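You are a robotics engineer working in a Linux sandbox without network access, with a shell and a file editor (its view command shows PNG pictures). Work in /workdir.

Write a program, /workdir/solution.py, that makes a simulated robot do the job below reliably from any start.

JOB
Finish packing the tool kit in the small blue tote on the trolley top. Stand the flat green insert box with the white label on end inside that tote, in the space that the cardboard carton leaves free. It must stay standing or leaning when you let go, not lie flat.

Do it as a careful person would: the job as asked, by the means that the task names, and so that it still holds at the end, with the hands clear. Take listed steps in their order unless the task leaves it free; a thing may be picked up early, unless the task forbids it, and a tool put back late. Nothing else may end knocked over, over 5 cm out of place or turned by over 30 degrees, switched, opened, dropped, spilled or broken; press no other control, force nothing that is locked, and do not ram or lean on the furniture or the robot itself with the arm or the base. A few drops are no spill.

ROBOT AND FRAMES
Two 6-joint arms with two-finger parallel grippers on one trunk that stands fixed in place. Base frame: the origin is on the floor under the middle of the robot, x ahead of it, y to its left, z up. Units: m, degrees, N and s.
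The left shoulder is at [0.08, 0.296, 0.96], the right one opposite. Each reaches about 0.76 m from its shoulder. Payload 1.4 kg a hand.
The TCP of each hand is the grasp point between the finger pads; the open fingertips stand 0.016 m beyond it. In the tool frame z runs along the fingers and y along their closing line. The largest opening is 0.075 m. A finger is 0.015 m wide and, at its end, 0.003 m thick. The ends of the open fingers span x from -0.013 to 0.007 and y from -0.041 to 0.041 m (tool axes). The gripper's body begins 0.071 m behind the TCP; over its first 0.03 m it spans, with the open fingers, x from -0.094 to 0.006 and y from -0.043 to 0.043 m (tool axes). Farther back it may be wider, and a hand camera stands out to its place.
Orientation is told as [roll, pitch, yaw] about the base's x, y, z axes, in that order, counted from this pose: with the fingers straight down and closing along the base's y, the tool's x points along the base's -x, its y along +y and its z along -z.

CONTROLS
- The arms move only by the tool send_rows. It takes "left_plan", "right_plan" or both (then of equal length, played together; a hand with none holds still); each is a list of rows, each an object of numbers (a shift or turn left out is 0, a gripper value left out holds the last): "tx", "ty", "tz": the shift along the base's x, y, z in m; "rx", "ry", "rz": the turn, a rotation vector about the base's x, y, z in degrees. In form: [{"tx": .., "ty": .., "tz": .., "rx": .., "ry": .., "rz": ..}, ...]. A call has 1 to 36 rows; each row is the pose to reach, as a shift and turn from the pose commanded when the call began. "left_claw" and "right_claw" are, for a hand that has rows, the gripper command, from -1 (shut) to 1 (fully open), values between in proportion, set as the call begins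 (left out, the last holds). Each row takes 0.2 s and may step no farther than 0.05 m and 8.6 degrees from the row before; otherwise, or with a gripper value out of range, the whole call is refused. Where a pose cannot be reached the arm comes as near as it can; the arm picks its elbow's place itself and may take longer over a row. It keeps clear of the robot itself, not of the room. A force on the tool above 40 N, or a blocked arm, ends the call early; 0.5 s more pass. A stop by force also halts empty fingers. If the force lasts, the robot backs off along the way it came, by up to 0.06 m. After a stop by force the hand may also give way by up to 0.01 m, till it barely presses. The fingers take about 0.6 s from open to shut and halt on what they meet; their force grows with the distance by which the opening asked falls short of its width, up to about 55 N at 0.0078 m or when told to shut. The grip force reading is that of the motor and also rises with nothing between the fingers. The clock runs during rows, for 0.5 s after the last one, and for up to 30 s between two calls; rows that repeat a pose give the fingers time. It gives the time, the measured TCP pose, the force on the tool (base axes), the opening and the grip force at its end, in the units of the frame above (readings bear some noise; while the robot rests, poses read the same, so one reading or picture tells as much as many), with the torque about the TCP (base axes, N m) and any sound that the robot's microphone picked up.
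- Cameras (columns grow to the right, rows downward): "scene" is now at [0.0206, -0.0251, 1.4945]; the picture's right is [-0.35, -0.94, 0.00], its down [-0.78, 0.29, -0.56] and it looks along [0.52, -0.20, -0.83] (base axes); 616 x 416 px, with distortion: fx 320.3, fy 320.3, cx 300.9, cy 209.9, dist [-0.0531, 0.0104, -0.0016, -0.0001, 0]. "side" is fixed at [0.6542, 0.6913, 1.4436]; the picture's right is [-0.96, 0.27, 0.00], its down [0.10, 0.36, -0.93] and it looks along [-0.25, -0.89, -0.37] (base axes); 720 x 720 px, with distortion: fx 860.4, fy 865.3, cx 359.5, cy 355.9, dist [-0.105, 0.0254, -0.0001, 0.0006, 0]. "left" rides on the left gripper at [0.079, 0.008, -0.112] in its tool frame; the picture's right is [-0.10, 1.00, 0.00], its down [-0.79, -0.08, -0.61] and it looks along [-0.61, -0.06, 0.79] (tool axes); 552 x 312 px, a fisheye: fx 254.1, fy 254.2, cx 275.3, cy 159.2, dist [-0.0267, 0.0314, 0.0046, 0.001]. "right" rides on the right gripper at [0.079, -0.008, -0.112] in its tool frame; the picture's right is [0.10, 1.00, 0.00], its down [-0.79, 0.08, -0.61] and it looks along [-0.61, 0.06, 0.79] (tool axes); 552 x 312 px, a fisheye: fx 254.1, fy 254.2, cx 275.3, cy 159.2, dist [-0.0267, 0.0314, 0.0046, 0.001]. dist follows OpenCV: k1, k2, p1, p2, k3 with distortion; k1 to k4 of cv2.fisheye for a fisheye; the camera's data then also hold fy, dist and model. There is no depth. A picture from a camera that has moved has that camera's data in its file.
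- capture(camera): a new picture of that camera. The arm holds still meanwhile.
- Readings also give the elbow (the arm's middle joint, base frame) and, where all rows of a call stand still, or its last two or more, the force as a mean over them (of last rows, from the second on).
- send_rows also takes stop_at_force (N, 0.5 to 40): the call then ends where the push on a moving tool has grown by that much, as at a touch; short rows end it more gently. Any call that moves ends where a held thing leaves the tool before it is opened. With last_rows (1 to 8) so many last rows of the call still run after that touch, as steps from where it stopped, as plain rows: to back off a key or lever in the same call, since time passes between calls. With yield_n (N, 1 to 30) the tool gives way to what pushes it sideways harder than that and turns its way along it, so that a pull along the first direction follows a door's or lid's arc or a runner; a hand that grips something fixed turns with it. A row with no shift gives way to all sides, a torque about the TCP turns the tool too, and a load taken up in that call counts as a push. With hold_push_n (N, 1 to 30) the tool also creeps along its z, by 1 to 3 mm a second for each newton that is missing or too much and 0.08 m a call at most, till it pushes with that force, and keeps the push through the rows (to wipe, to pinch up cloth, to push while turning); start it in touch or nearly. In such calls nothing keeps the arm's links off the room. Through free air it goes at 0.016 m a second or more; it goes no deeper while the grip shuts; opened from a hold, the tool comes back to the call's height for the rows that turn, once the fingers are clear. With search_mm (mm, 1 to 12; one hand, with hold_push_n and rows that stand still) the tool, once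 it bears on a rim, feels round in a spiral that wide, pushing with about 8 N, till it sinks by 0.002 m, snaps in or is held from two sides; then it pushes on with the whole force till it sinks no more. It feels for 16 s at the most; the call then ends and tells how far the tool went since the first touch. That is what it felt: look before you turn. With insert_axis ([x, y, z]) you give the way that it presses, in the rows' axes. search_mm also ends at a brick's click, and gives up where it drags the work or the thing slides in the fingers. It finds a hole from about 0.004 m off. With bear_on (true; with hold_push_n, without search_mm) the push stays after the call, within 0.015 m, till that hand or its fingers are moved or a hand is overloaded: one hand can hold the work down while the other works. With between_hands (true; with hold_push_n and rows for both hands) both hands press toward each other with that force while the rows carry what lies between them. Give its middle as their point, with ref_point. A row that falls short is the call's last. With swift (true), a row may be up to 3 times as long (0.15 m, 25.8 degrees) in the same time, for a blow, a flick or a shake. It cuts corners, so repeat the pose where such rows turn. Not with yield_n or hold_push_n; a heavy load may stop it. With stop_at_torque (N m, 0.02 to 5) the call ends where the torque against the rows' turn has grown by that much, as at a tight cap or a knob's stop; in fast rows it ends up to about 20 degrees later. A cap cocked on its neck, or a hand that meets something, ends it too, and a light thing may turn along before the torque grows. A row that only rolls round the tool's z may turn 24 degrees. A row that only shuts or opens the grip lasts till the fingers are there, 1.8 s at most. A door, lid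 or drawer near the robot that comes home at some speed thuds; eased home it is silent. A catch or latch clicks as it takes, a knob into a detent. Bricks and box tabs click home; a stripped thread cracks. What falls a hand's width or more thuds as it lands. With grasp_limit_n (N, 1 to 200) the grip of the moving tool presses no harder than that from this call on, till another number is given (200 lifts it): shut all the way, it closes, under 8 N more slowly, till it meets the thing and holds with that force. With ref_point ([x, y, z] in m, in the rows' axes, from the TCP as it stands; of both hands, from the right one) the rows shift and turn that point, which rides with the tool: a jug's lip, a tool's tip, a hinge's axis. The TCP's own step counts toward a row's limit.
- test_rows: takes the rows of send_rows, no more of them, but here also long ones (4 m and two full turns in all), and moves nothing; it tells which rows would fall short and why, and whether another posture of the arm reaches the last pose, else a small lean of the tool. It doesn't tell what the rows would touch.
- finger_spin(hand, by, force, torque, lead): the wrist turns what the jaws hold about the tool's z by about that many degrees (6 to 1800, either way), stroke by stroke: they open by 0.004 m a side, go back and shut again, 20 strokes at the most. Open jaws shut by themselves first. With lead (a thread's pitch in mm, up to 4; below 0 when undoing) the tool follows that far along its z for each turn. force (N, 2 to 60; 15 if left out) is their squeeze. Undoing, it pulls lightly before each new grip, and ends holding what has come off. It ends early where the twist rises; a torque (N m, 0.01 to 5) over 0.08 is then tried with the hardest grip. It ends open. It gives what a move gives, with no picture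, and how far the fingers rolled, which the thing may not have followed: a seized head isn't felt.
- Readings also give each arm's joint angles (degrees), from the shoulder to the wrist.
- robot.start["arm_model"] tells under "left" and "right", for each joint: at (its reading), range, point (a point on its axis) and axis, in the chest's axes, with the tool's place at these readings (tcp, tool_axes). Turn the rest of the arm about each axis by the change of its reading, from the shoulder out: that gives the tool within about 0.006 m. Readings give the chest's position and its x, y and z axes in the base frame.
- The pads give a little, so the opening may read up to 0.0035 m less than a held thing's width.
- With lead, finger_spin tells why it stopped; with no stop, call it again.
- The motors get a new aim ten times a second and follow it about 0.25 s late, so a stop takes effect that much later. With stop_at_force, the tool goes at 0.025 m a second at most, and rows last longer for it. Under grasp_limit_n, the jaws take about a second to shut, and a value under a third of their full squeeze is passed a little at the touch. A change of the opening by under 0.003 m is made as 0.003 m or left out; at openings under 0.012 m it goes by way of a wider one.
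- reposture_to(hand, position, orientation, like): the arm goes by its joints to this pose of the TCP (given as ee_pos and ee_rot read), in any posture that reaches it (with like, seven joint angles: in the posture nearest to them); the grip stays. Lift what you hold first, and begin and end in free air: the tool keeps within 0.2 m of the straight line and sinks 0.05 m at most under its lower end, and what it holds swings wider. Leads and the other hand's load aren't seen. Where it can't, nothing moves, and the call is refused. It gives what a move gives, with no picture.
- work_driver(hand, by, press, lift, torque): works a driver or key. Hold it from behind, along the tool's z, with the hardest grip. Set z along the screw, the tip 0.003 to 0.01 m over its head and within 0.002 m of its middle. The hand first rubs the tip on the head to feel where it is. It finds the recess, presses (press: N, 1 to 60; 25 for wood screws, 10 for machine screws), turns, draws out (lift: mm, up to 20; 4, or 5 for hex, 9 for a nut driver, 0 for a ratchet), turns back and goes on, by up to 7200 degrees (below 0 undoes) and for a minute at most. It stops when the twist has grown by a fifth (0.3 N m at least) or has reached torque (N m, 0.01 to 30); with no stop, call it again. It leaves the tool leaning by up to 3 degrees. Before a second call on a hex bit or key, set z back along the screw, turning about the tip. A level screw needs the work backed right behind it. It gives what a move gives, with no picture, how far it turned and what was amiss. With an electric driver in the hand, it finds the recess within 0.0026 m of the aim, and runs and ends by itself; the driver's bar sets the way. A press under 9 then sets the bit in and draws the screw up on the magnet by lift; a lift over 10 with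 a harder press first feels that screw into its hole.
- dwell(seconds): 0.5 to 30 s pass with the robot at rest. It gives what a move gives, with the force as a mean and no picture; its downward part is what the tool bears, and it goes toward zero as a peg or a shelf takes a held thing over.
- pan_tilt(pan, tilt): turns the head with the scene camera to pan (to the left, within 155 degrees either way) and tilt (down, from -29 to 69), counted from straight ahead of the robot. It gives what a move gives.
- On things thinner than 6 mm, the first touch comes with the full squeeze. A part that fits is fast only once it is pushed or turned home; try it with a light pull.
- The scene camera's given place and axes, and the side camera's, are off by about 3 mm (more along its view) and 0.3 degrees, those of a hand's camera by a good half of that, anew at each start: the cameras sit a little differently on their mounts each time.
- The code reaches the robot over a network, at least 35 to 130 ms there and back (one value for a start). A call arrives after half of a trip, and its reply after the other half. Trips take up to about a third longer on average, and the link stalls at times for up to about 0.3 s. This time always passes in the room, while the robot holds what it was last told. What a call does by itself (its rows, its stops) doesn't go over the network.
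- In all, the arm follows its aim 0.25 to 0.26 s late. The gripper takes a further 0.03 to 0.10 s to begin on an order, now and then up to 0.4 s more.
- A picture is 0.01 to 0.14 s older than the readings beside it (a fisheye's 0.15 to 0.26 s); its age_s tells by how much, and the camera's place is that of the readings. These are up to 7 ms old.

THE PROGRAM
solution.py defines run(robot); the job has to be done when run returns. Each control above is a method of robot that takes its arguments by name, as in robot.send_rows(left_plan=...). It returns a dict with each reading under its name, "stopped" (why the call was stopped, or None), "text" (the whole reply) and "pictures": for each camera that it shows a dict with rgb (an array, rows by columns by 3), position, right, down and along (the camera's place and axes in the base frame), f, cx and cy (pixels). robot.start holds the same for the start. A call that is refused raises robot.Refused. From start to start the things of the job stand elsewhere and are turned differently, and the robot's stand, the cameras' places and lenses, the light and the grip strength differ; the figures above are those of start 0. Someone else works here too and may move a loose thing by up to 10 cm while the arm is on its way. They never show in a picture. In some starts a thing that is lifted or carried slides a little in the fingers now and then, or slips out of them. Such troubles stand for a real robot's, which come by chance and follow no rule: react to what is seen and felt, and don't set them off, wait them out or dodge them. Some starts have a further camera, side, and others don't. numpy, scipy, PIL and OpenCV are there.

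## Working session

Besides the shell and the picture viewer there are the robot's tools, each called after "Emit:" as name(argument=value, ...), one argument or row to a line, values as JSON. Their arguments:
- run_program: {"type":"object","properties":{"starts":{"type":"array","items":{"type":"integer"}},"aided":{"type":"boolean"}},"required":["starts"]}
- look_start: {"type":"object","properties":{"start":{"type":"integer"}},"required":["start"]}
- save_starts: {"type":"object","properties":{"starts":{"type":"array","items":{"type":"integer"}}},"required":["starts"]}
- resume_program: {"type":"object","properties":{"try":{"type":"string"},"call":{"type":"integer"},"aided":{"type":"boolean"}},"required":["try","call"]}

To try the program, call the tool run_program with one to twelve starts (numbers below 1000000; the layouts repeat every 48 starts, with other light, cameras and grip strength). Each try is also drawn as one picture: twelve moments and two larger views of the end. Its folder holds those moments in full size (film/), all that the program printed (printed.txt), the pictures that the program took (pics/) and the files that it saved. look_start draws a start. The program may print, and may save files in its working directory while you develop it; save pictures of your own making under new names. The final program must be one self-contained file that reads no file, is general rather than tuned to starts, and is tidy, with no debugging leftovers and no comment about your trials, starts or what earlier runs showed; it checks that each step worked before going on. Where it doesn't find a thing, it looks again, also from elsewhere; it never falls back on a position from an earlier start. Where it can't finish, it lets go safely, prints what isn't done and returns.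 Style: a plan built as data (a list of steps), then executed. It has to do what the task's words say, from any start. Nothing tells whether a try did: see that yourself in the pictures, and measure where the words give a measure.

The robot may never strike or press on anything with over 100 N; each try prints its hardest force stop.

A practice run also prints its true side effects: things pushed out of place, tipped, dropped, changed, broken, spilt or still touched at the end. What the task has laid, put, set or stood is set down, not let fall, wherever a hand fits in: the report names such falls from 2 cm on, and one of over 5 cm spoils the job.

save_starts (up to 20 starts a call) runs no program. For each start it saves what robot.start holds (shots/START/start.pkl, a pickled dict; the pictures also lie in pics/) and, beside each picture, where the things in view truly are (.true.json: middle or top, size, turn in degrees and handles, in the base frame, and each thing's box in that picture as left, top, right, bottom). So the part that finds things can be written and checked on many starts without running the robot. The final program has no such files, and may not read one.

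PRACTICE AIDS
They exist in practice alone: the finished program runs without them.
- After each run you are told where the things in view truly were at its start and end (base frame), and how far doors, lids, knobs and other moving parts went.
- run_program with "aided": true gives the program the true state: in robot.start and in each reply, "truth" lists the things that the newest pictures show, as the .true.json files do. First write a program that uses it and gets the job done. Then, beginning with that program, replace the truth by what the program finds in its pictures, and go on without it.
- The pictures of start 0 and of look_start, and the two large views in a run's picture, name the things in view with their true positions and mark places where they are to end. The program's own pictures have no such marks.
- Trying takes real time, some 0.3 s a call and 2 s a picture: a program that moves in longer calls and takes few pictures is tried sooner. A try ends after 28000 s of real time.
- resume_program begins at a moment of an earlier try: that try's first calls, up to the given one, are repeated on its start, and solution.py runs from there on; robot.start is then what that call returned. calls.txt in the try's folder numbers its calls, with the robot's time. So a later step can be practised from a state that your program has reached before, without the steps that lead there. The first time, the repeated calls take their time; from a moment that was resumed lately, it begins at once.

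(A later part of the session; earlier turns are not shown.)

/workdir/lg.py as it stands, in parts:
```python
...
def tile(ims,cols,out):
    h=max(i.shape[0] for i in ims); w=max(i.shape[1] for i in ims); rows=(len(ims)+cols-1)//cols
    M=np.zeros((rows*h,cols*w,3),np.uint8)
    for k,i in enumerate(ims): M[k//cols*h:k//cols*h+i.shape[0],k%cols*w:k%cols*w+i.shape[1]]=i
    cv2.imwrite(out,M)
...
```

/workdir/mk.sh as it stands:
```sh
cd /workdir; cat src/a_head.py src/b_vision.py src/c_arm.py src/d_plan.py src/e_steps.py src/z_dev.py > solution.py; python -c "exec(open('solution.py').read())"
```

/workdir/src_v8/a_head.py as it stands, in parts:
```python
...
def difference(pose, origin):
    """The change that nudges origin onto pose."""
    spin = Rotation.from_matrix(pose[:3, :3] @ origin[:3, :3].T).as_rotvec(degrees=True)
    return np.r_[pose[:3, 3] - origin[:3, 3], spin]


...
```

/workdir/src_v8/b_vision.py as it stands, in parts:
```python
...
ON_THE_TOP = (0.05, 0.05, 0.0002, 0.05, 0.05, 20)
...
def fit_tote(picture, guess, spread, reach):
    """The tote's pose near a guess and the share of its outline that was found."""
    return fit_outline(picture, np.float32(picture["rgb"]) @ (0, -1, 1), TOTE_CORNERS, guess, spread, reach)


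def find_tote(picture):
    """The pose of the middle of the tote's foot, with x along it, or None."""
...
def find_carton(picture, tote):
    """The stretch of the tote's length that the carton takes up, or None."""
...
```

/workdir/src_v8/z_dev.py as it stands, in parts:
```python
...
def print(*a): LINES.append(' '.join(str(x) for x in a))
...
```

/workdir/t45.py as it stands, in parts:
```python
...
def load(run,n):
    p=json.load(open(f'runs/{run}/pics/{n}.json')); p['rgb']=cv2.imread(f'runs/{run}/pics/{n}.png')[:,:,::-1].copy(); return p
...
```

Emit:
run_program(
  starts=[14436,14437,14438,14439,14440,14441,14442,14443,14444,14445,14446,14447],
)

```text
start 14436: the program ran to its end; ended at 113 s after 83 calls; force stops 0; side effects: none; picture: runs/041_start14436/film.png
truly, at the start (base frame, m): carbide insert box middle [0.608, -0.365, 0.906], turned -95.0 degrees; small parts tote middle [0.55, -0.031, 0.95], turned -90.0 degrees; circlips carton middle [0.55, -0.086, 0.925], turned -90.0 degrees; hand tap middle [0.429, -0.148, 0.526], turned 60.0 degrees; ring gauge middle [0.45, 0.335, 0.528], turned -90.0 degrees; flange nut middle [0.43, 0.135, 0.528], turned -90.0 degrees; steel bush middle [0.5, -0.255, 0.54], turned -90.0 degrees; hand tap middle [0.498, 0.203, 0.524], turned 40.0 degrees
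truly, at the end (base frame, m): carbide insert box middle [0.596, 0.017, 0.953], turned -180.0 degrees; small parts tote middle [0.55, -0.031, 0.95], turned -90.0 degrees; ring gauge middle [0.45, 0.335, 0.528], turned -90.0 degrees; flange nut middle [0.43, 0.135, 0.528], turned -90.0 degrees; hand tap middle [0.498, 0.203, 0.524], turned 40.0 degrees; circlips carton middle [0.55, -0.086, 0.925], turned -90.0 degrees
The job is done: the insert box stands on end in the tote.

start 14437: the program ran to its end; ended at 74 s after 51 calls; force stops 0; side effects: none; picture: runs/041_start14437/film.png
truly, at the start (base frame, m): carbide insert box middle [0.577, -0.27, 0.906], turned -2.0 degrees; small parts tote middle [0.6, -0.031, 0.95], turned -90.0 degrees; circlips carton middle [0.6, -0.086, 0.925], turned -90.0 degrees; ring gauge middle [0.5, 0.335, 0.528], turned -90.0 degrees; steel bush middle [0.55, -0.255, 0.54], turned -90.0 degrees; hand tap middle [0.479, -0.148, 0.526], turned 60.0 degrees; flange nut middle [0.48, 0.135, 0.528], turned -90.0 degrees; hand tap middle [0.548, 0.203, 0.524], turned 40.0 degrees
truly, at the end (base frame, m): carbide insert box middle [0.644, -0.008, 0.952], turned -180.0 degrees; small parts tote middle [0.6, -0.031, 0.95], turned -90.0 degrees; ring gauge middle [0.5, 0.335, 0.528], turned -90.0 degrees; flange nut middle [0.48, 0.135, 0.528], turned -90.0 degrees; hand tap middle [0.548, 0.203, 0.524], turned 40.0 degrees
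The job is done: the insert box stands on end in the tote.

start 14438: the program ran to its end; ended at 134 s after 78 calls; force stops 0; side effects: none; picture: runs/041_start14438/film.png
truly, at the start (base frame, m): carbide insert box middle [0.566, -0.286, 0.906], turned 120.0 degrees; small parts tote middle [0.6, -0.031, 0.95], turned -90.0 degrees; circlips carton middle [0.6, -0.086, 0.925], turned -90.0 degrees; ring gauge middle [0.5, 0.335, 0.528], turned -90.0 degrees; steel bush middle [0.55, -0.255, 0.54], turned -90.0 degrees; hand tap middle [0.479, -0.148, 0.526], turned 60.0 degrees; flange nut middle [0.48, 0.135, 0.528], turned -90.0 degrees; hand tap middle [0.548, 0.203, 0.524], turned 40.0 degrees
truly, at the end (base frame, m): carbide insert box middle [0.584, 0.021, 0.911], turned -179.0 degrees; small parts tote middle [0.599, -0.031, 0.95], turned -90.0 degrees; circlips carton middle [0.6, -0.086, 0.925], turned -90.0 degrees; ring gauge middle [0.5, 0.335, 0.528], turned -90.0 degrees; twist drill middle [0.906, -0.185, 0.94], turned -104.0 degrees; gauge case middle [0.9, -0.15, 0.917], turned -90.0 degrees; flange nut middle [0.48, 0.135, 0.528], turned -90.0 degrees; hand tap middle [0.548, 0.203, 0.524], turned 40.0 degrees
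Trouble: could not close in on it: the box is not where it was
Trouble: could not lower it further: the box cannot be stood from this grip
Trouble: could not choose a free place: no wall of the tote can be reached
Trouble: could not choose a free place: no wall of the tote can be reached
Trouble: could not choose a free place: no wall of the tote can be reached
Trouble: could not find the box and a move for it: the box is not to be seen lying on the top
Trouble: could not find the box and a move for it: the box is not to be seen lying on the top
Not done: the insert box is not seen standing in the tote.

start 14439: the program ran to its end; ended at 169 s after 120 calls; force stops 0; side effects: none; picture: runs/041_start14439/film.png
truly, at the start (base frame, m): carbide insert box middle [0.665, -0.186, 0.906], turned -15.0 degrees; small parts tote middle [0.55, -0.031, 0.95], turned -90.0 degrees; circlips carton middle [0.55, -0.086, 0.925], turned -90.0 degrees; ring gauge middle [0.45, 0.335, 0.528], turned -90.0 degrees; hand tap middle [0.429, -0.148, 0.526], turned 60.0 degrees; steel bush middle [0.5, -0.255, 0.54], turned -90.0 degrees; flange nut middle [0.43, 0.135, 0.528], turned -90.0 degrees; hand tap middle [0.498, 0.203, 0.524], turned 40.0 degrees
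truly, at the end (base frame, m): carbide insert box middle [0.597, 0.011, 0.953], turned -179.0 degrees; small parts tote middle [0.55, -0.031, 0.95], turned -90.0 degrees; ring gauge middle [0.45, 0.335, 0.528], turned -90.0 degrees; flange nut middle [0.43, 0.135, 0.528], turned -90.0 degrees; hand tap middle [0.498, 0.203, 0.524], turned 40.0 degrees; circlips carton middle [0.55, -0.086, 0.925], turned -90.0 degrees
The job is done: the insert box stands on end in the tote.

start 14440: the program ran to its end; ended at 53 s after 39 calls; force stops 0; side effects: none; picture: runs/041_start14440/film.png
truly, at the start (base frame, m): carbide insert box middle [0.511, -0.338, 0.906], turned -125.0 degrees; small parts tote middle [0.55, -0.081, 0.95], turned -90.0 degrees; circlips carton middle [0.55, -0.136, 0.925], turned -90.0 degrees; hand tap middle [0.429, -0.198, 0.526], turned 60.0 degrees; ring gauge middle [0.45, 0.285, 0.528], turned -90.0 degrees; steel bush middle [0.5, -0.305, 0.54], turned -90.0 degrees; flange nut middle [0.43, 0.085, 0.528], turned -90.0 degrees; hand tap middle [0.498, 0.153, 0.524], turned 40.0 degrees
truly, at the end (base frame, m): carbide insert box middle [0.596, -0.032, 0.953], turned 3.0 degrees; small parts tote middle [0.551, -0.081, 0.95], turned -90.0 degrees; ring gauge middle [0.45, 0.285, 0.528], turned -90.0 degrees; flange nut middle [0.43, 0.085, 0.528], turned -90.0 degrees; circlips carton middle [0.55, -0.136, 0.925], turned -90.0 degrees; hand tap middle [0.498, 0.153, 0.524], turned 40.0 degrees
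The job is done: the insert box stands on end in the tote.

start 14441: the program ran to its end; ended at 102 s after 65 calls; force stops 0; side effects: none; picture: runs/041_start14441/film.png
truly, at the start (base frame, m): carbide insert box middle [0.437, -0.333, 0.906], turned -61.0 degrees; small parts tote middle [0.55, -0.081, 0.95], turned -90.0 degrees; circlips carton middle [0.55, -0.136, 0.925], turned -90.0 degrees; hand tap middle [0.429, -0.198, 0.526], turned 60.0 degrees; ring gauge middle [0.45, 0.285, 0.528], turned -90.0 degrees; steel bush middle [0.5, -0.305, 0.54], turned -90.0 degrees; flange nut middle [0.43, 0.085, 0.528], turned -90.0 degrees; hand tap middle [0.498, 0.153, 0.524], turned 40.0 degrees
truly, at the end (base frame, m): carbide insert box middle [0.596, -0.033, 0.953], turned 180.0 degrees; small parts tote middle [0.55, -0.081, 0.95], turned -90.0 degrees; ring gauge middle [0.45, 0.285, 0.528], turned -90.0 degrees; flange nut middle [0.43, 0.085, 0.528], turned -90.0 degrees; circlips carton middle [0.55, -0.136, 0.925], turned -90.0 degrees; hand tap middle [0.498, 0.153, 0.524], turned 40.0 degrees
Trouble: could not find it with the hand's camera: the box is not where it was
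The job is done: the insert box stands on end in the tote.

start 14442: the program ran to its end; ended at 122 s after 85 calls; force stops 0; side effects: none; picture: runs/041_start14442/film.png
truly, at the start (base frame, m): carbide insert box middle [0.607, -0.223, 0.906], turned 143.0 degrees; small parts tote middle [0.55, -0.031, 0.95], turned -90.0 degrees; circlips carton middle [0.55, -0.086, 0.925], turned -90.0 degrees; hand tap middle [0.429, -0.148, 0.526], turned 60.0 degrees; flange nut middle [0.43, 0.135, 0.528], turned -90.0 degrees; ring gauge middle [0.45, 0.335, 0.528], turned -90.0 degrees; steel bush middle [0.5, -0.255, 0.54], turned -90.0 degrees; hand tap middle [0.498, 0.203, 0.524], turned 40.0 degrees
truly, at the end (base frame, m): carbide insert box middle [0.595, 0.014, 0.953], turned 0.0 degrees; small parts tote middle [0.55, -0.031, 0.95], turned -90.0 degrees; flange nut middle [0.43, 0.135, 0.528], turned -90.0 degrees; ring gauge middle [0.45, 0.335, 0.528], turned -90.0 degrees; hand tap middle [0.498, 0.203, 0.524], turned 40.0 degrees; circlips carton middle [0.55, -0.086, 0.925], turned -90.0 degrees
Trouble: could not find it with the hand's camera: the box is not where it was
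The job is done: the insert box stands on end in the tote.

start 14443: the program ran to its end; ended at 89 s after 64 calls; force stops 0; side effects: none; picture: runs/041_start14443/film.png
truly, at the start (base frame, m): carbide insert box middle [0.624, -0.298, 0.906], turned 22.0 degrees; small parts tote middle [0.55, -0.031, 0.95], turned -90.0 degrees; circlips carton middle [0.55, -0.086, 0.925], turned -90.0 degrees; hand tap middle [0.429, -0.148, 0.526], turned 60.0 degrees; flange nut middle [0.43, 0.135, 0.528], turned -90.0 degrees; steel bush middle [0.5, -0.255, 0.54], turned -90.0 degrees; ring gauge middle [0.45, 0.335, 0.528], turned -90.0 degrees; hand tap middle [0.498, 0.203, 0.524], turned 40.0 degrees
truly, at the end (base frame, m): carbide insert box middle [0.593, 0.013, 0.952], turned -180.0 degrees; small parts tote middle [0.55, -0.031, 0.95], turned -90.0 degrees; flange nut middle [0.43, 0.135, 0.528], turned -90.0 degrees; ring gauge middle [0.45, 0.335, 0.528], turned -90.0 degrees; hand tap middle [0.498, 0.203, 0.524], turned 40.0 degrees; circlips carton middle [0.55, -0.086, 0.925], turned -90.0 degrees
The job is done: the insert box stands on end in the tote.

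start 14444: the program ran to its end; ended at 108 s after 76 calls; force stops 0; side effects: none; picture: runs/041_start14444/film.png
truly, at the start (base frame, m): carbide insert box middle [0.602, -0.393, 0.906], turned 177.0 degrees; small parts tote middle [0.55, -0.081, 0.95], turned -90.0 degrees; circlips carton middle [0.55, -0.136, 0.925], turned -90.0 degrees; hand tap middle [0.429, -0.198, 0.526], turned 60.0 degrees; ring gauge middle [0.45, 0.285, 0.528], turned -90.0 degrees; steel bush middle [0.5, -0.305, 0.54], turned -90.0 degrees; flange nut middle [0.43, 0.085, 0.528], turned -90.0 degrees; hand tap middle [0.498, 0.153, 0.524], turned 40.0 degrees
truly, at the end (base frame, m): carbide insert box middle [0.597, -0.038, 0.953], turned 0.0 degrees; small parts tote middle [0.55, -0.081, 0.95], turned -90.0 degrees; ring gauge middle [0.45, 0.285, 0.528], turned -90.0 degrees; flange nut middle [0.43, 0.085, 0.528], turned -90.0 degrees; hand tap middle [0.498, 0.153, 0.524], turned 40.0 degrees; circlips carton middle [0.55, -0.136, 0.925], turned -90.0 degrees
Trouble: could not carry the box to a free place: the box is not in the fingers
The job is done: the insert box stands on end in the tote.

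start 14445: the program ran to its end; ended at 95 s after 64 calls; force stops 0; side effects: none; picture: runs/041_start14445/film.png
truly, at the start (base frame, m): carbide insert box middle [0.437, -0.208, 0.906], turned -36.0 degrees; small parts tote middle [0.5, -0.031, 0.95], turned -90.0 degrees; circlips carton middle [0.5, -0.086, 0.925], turned -90.0 degrees; twist drill middle [0.806, -0.185, 0.94], turned -104.0 degrees; gauge case middle [0.8, -0.15, 0.917], turned -90.0 degrees; drawing middle [0.712, 0.31, 0.9], its own corners [[0.542, 0.247, 0.9], [0.829, 0.171, 0.901], [0.882, 0.374, 0.9], [0.595, 0.45, 0.899]], 100% lying open
truly, at the end (base frame, m): carbide insert box middle [0.547, 0.019, 0.953], turned 178.0 degrees; small parts tote middle [0.5, -0.031, 0.95], turned -90.0 degrees; circlips carton middle [0.5, -0.086, 0.925], turned -90.0 degrees; drawing middle [0.712, 0.31, 0.9], its own corners [[0.542, 0.247, 0.9], [0.829, 0.171, 0.901], [0.882, 0.374, 0.9], [0.595, 0.45, 0.899]], 100% lying open
Trouble: could not find it with the hand's camera: the box is not where it was
The job is done: the insert box stands on end in the tote.

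start 14446: the program ran to its end; ended at 85 s after 60 calls; force stops 0; side effects: none; picture: runs/041_start14446/film.png
truly, at the start (base frame, m): carbide insert box middle [0.539, -0.38, 0.906], turned 71.0 degrees; small parts tote middle [0.55, -0.031, 0.95], turned -90.0 degrees; circlips carton middle [0.55, -0.086, 0.925], turned -90.0 degrees; hand tap middle [0.429, -0.148, 0.526], turned 60.0 degrees; flange nut middle [0.43, 0.135, 0.528], turned -90.0 degrees; ring gauge middle [0.45, 0.335, 0.528], turned -90.0 degrees; steel bush middle [0.5, -0.255, 0.54], turned -90.0 degrees; hand tap middle [0.498, 0.203, 0.524], turned 40.0 degrees
truly, at the end (base frame, m): carbide insert box middle [0.597, 0.016, 0.953], turned 0.0 degrees; small parts tote middle [0.55, -0.031, 0.95], turned -90.0 degrees; flange nut middle [0.43, 0.135, 0.528], turned -90.0 degrees; ring gauge middle [0.45, 0.335, 0.528], turned -90.0 degrees; hand tap middle [0.498, 0.203, 0.524], turned 40.0 degrees; circlips carton middle [0.55, -0.086, 0.925], turned -90.0 degrees
The job is done: the insert box stands on end in the tote.

start 14447: the program ran to its end; ended at 77 s after 57 calls; force stops 0; side effects: none; picture: runs/041_start14447/film.png
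truly, at the start (base frame, m): carbide insert box middle [0.491, -0.332, 0.906], turned -44.0 degrees; small parts tote middle [0.6, -0.081, 0.95], turned -90.0 degrees; circlips carton middle [0.6, -0.136, 0.925], turned -90.0 degrees; ring gauge middle [0.5, 0.285, 0.528], turned -90.0 degrees; hand tap middle [0.479, -0.198, 0.526], turned 60.0 degrees; steel bush middle [0.55, -0.305, 0.54], turned -90.0 degrees
truly, at the end (base frame, m): carbide insert box middle [0.647, -0.036, 0.953], turned -179.0 degrees; small parts tote middle [0.6, -0.081, 0.95], turned -90.0 degrees; ring gauge middle [0.5, 0.285, 0.528], turned -90.0 degrees
The job is done: the insert box stands on end in the tote.
```

View /workdir/runs/041_start14438/film.png

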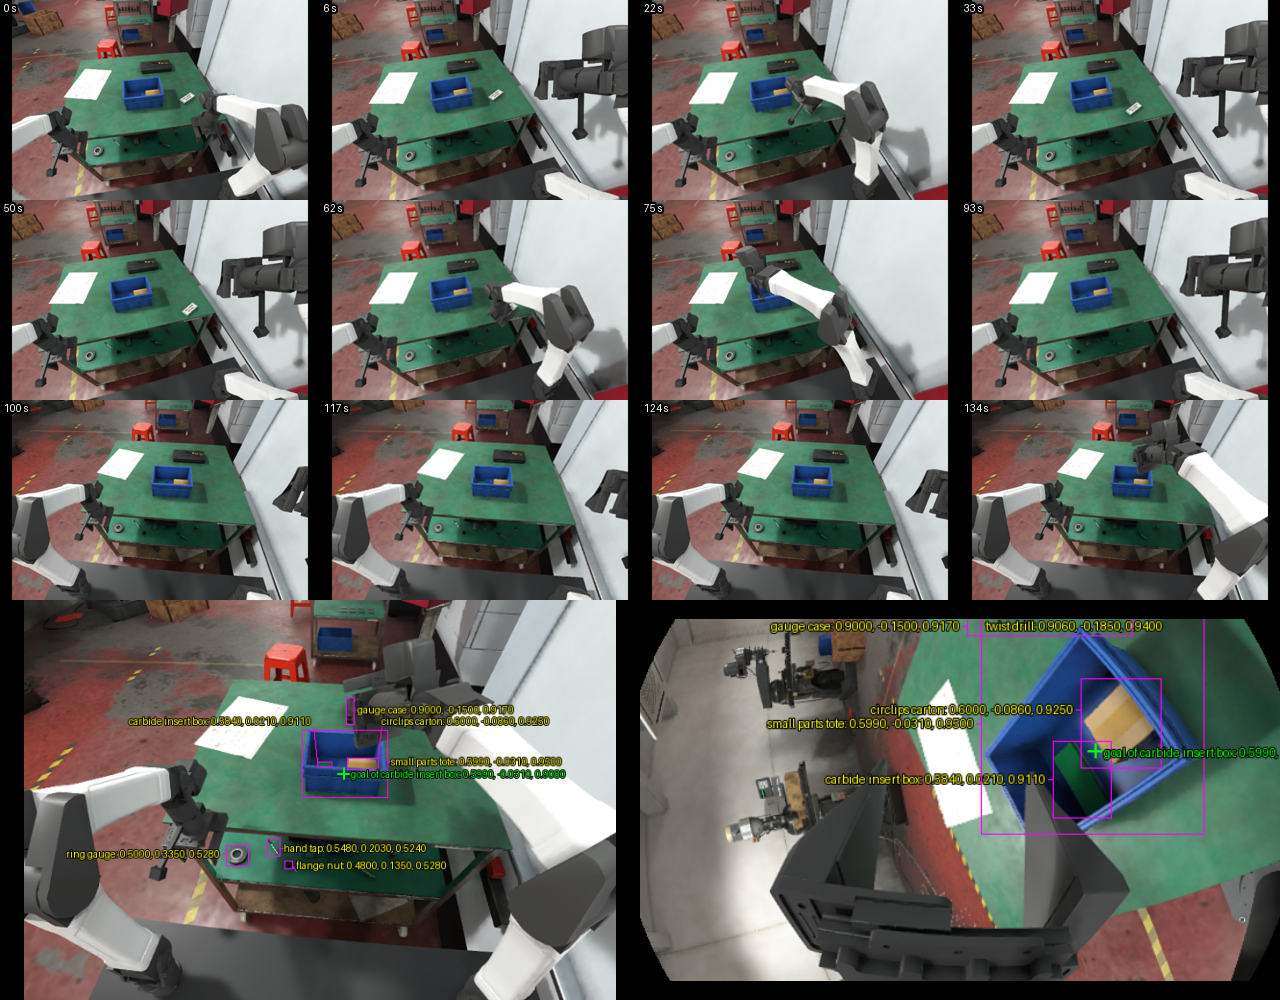

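```bash
cd /workdir && cmp solution.py final_v4.py && echo v4 && tail -45 runs/041_start14438/calls.txt | tr '\n' ';'; ls runs/041_start14438/pics | grep png | tr '\n' ' '
```

```text
v4
34 56.2 s capture;35 58.1 s send_rows;36 58.2 s capture;37 59.3 s send_rows;38 60.1 s send_rows;39 60.8 s send_rows;40 61.6 s send_rows;41 62.4 s send_rows;42 62.4 s capture;43 65.5 s send_rows;44 66.7 s send_rows;45 67.5 s send_rows;46 67.6 s capture;47 74.8 s send_rows;48 74.9 s capture;49 75.1 s capture;50 76.7 s send_rows;51 77.5 s send_rows;52 77.6 s capture;53 79.3 s send_rows;54 84.4 s send_rows;55 86.0 s send_rows;56 87.3 s send_rows;57 92.9 s send_rows;58 94.0 s pan_tilt;59 94.0 s capture;60 96.7 s pan_tilt;61 96.8 s capture;62 99.8 s pan_tilt;63 99.8 s capture;64 106.6 s send_rows;65 106.7 s capture;66 110.4 s send_rows;67 110.4 s capture;68 116.7 s send_rows;69 118.0 s pan_tilt;70 118.1 s capture;71 120.8 s pan_tilt;72 120.9 s capture;73 123.8 s pan_tilt;74 123.9 s capture;75 130.5 s send_rows;76 130.6 s capture;77 134.1 s send_rows;78 134.2 s capture;000_left.png 000_right.png 000_scene.png 000_side.png 005_scene.png 008_right.png 011_right.png 016_right.png 029_scene.png 032_right.png 034_right.png 039_scene.png 042_right.png 044_right.png 051_right.png 056_right.png 059_right.png 060_scene.png 063_right.png 072_scene.png 074_scene.png 076_scene.png 079_right.png 081_right.png 085_scene.png 087_scene.png 089_scene.png 092_right.png 094_right.png 
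```

```bash
cd /workdir && sed -n 24,33p runs/041_start14438/calls.txt && sh mk.sh
```

```text
24 33.1 s capture
25 39.7 s send_rows
26 39.7 s capture
27 41.4 s send_rows
28 41.4 s capture
29 43.0 s send_rows
30 48.5 s send_rows
31 49.6 s pan_tilt
32 49.6 s capture
33 56.2 s send_rows
```

Emit:
resume_program(
  try="041_start14438",
  call=30,
  aided=true,
)

```text
start 14438: the program ran to its end; ended at 101 s after 41 calls; force stops 0; side effects: none; picture: runs/042_start14438/film.png
truly, at the start (base frame, m): carbide insert box middle [0.566, -0.286, 0.906], turned 120.0 degrees; small parts tote middle [0.6, -0.031, 0.95], turned -90.0 degrees; circlips carton middle [0.6, -0.086, 0.925], turned -90.0 degrees; ring gauge middle [0.5, 0.335, 0.528], turned -90.0 degrees; steel bush middle [0.55, -0.255, 0.54], turned -90.0 degrees; hand tap middle [0.479, -0.148, 0.526], turned 60.0 degrees; flange nut middle [0.48, 0.135, 0.528], turned -90.0 degrees; hand tap middle [0.548, 0.203, 0.524], turned 40.0 degrees
truly, at the end (base frame, m): carbide insert box middle [0.645, 0.011, 0.953], turned 0.0 degrees; small parts tote middle [0.6, -0.031, 0.95], turned -90.0 degrees; ring gauge middle [0.5, 0.335, 0.528], turned -90.0 degrees; flange nut middle [0.48, 0.135, 0.528], turned -90.0 degrees; hand tap middle [0.548, 0.203, 0.524], turned 40.0 degrees
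stand The job is done
```

```bash
cd /workdir && grep -vE "^[0-9]+ (check|move|find)" runs/042_start14438/notes.txt | cut -c1-190 | tail -32; cat > t64.py <<'P'
exec(open('lg.py').read())
import json
from PIL import Image
def pic(n):
    d='runs/041_start14438/pics/'+n; p=json.load(open(d+'.json')); p['rgb']=np.array(Image.open(d+'.png').convert('RGB')); return p
p=pic('039_scene'); tote=find_tote(p); print(tote[:3,3],find_carton(p,tote))
p=pic('060_scene'); t2,s=fit_tote(p,tote,ON_THE_TOP,5); print(difference(t2,tote),s,find_carton(p,t2))
p=pic('063_right')
for sp in ((0.003,0.003,0.003,1,1,1),(0.012,0.012,0.012,5,5,5)):
    t,f=fit_tote(p,tote,sp,45); print(f,difference(t,tote))
tile([cv2.imread('runs/041_start14438/pics/%s_right.png'%n) for n in ('051','056','059','063')],2,'m14438.png')
P
python t64.py; grep -h " tote 0\." runs/040_*/notes.txt | grep -v check | awk 'NR%2==1' | cut -c1-90
```

```text
   16 miss 0.956 [-0.0007  0.0032  0.0018] [ 0.0002 -0.0007 -0.0097 -0.0842  2.1962  2.2084]
   16 height 0.002 True
16 feel for the top: t 65.5 [0.4286, -0.2916, 0.9113] [3.1, 11.7, 121.8] F [-5.8, -2.4, 0.8] w 0.0625 1.0 q [  13.1   18.1  102.3   58.8  102.1 -108.4]
17 grasp the box: t 68.7 [0.4285, -0.2905, 0.9113] [3.2, 11.2, 121.4] F [-0.9, -1.5, 4.0] w 0.0398 16.5 q [  13.2   18.5  101.5   59.5  101.6 -108. ]
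19 lift it: t 70.8 [0.4277, -0.2796, 0.9281] [3.5, 9.9, 121.4] F [-0.9, -0.6, -2.1] w 0.0398 16.1 q [  14.4   18.4   97.3   64.7  100.5 -106.7]
      [20 right] ('box', [0.443, -0.311, 0.922], 119.0, 1, [0.914, 0.929]) ('tote', [0.6, -0.031], -90.0)
   20 held 0.952 [ 0.0015 -0.0009  0.     -0.1986  0.3839 -1.3294] [0.0352 0.0002 0.0117] 0.967
   20 stand 270.0 0.008 tilt 12.0 12.4 [ 0.035 -0.033] 74.5
21 tip it upright over the tote: t 78.0 [0.6151, 0.0058, 1.1106] [0.8, -73.8, -0.8] F [1.3, -0.5, -0.4] w 0.0398 16.2 q [ 36.8  42.2  45.8  22.  125.1  12. ]
      [22 right] ('box', [0.616, 0.011, 1.084], -88.0, 90, [1.035, 1.133]) ('tote', [0.6, -0.031], -90.0)
   22 held 0.958 [-0.001  -0.0002  0.0005 -0.0045  0.4419  0.1039] [0.0342 0.0005 0.0126] 0.966
   23 check tote 0.534 [-0.0004  0.0015 -0.      0.     -0.0001  0.3465]
   23 stand 270.0 0.007 tilt 12.0 11.9 [ 0.03  -0.033] 73.0
      [26 right] ('box', [0.622, 0.014, 1.036], -40.0, 86, [0.987, 1.086]) ('tote', [0.6, -0.031], -90.0)
   26 held 0.982 [ 0.0001  0.      0.      0.1719 -0.4036  0.003 ] [0.0345 0.0004 0.0124] 0.967
   26 tote 0.859 [-0.0001 -0.0237 -0.0048 -3.4259  2.2374  1.6872]
26 dip its foot into the tote: t 80.7 [0.625, 0.0051, 1.0637] [3.0, -69.6, -2.4] F [-4.8, -3.5, -2.8] w 0.0398 16.5 q [ 35.5  44.7  48.8  20.8 122.3  14.6]
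   26 stand 270.0 0.006 tilt 12.0 12.3 [ 0.04  -0.036] 74.5
      [28 right] ('box', [0.634, 0.009, 1.003], -6.0, 82, [0.954, 1.052]) ('tote', [0.6, -0.031], -90.0)
   28 held 0.95 [ 0.0001 -0.0004 -0.0001  0.5347  1.7968  0.1189] [0.0341 0.0007 0.0134] 0.733
   28 tote 0.868 [ 0.0005  0.0001  0.0006  0.2144  0.1775 -0.0336]
28 lower it further: t 82.3 [0.6383, 0.0015, 1.0312] [-3.3, -65.6, 4.9] F [-7.9, -5.1, -4.3] w 0.0398 15.8 q [ 33.9  50.3  42.8  25.1 119.4  13.3]
   28 stand 270.0 0.005 tilt 12.0 10.5 [ 0.045 -0.036] 73.0
   34 foot miss [-0.      0.0006  0.003   0.0647  0.044   0.0892]
   34 down [ 0.0455 -0.0359  0.008 ] 72.963
      [35 right] ('box', [0.641, 0.01, 0.954], 0.0, 76, [0.906, 1.002]) ('tote', [0.6, -0.031], -90.0)
35 set its foot on the floor: t 88.5 [0.6495, 0.0033, 0.9837] [-3.1, -59.9, 5.3] F [5.1, 3.8, 1.7] w 0.0398 16.5 q [ 32.8  59.9  31.6  32.6 116.5  15. ]
36 let it lean on the wall: t 90.1 [0.6502, 0.0029, 0.9827] [-3.0, -60.1, 5.0] F [1.2, 0.9, 0.3] w 0.0536 0.1 q [ 32.7  59.7  32.1  32.  116.7  15. ]
37 draw the fingers back: t 91.7 [0.6233, 0.0007, 0.9922] [-3.4, -59.8, 5.3] F [7.7, 4.1, 1.5] w 0.0536 0.1 q [ 34.1  49.8  48.2  26.7 117.9  16. ]
38 rise out of the tote: t 94.6 [0.6162, 0.0077, 1.1043] [1.0, -73.2, -0.7] F [-2.6, -1.9, -2.9] w 0.0536 0.1 q [ 36.8  42.8  45.5  22.3 124.6  12.4]
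      [41 scene] ('box', [0.645, 0.011, 0.953], 0.0, 72, [0.905, 1.0]) ('tote', [0.6, -0.031], -90.0)
The job is done: the insert box stands on end in the tote.
[ 0.6058 -0.0253  0.9   ] (np.float64(-0.093), np.float64(-0.016999999999999932))
[-0.0002  0.0014 -0.      0.0002 -0.0002  0.3256] 0.5202702702702703 None
0.46153846153846156 [-0.005  -0.0022 -0.0007 -3.5132  4.7547 -0.5334]
0.3380281690140845 [-0.0001 -0.0013  0.0037 -3.6468  9.1933 -0.4165]
   45 tote 0.857 [-0.0025  0.0006 -0.0065  1.0865  2.2148 -0.8987]
   61 tote 0.846 [-0.0071  0.0111  0.0143  2.3417 -2.7249 -1.5638]
   47 tote 0.859 [ 0.0002  0.0031 -0.0003  2.1272  0.5723 -0.3262]
   40 tote 0.866 [ 0.0026  0.0039 -0.0011  1.3704  0.5785 -0.8848]
   63 tote 0.0 [0. 0. 0. 0. 0. 0.]
   46 tote 0.855 [-0.0003  0.0146  0.0084  2.3273 -1.8592 -0.8624]
   76 tote 0.857 [ 0.0005  0.0095 -0.0029  2.5971  0.2812  0.2482]
   59 tote 0.845 [-0.0046  0.0051 -0.0023  1.4582  0.8803 -0.2309]
   58 tote 0.841 [ 0.0006  0.0015 -0.0064  0.7938  2.013  -0.5944]
   42 tote 0.859 [-0.0012  0.0052  0.0072  2.4481 -1.3248  0.3195]
   97 tote 0.855 [ 0.0006  0.0042 -0.0017  2.4607  0.5312 -0.1229]
   51 tote 0.839 [-0.0028  0.0022 -0.0026  1.4342  0.8816 -0.2592]
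```

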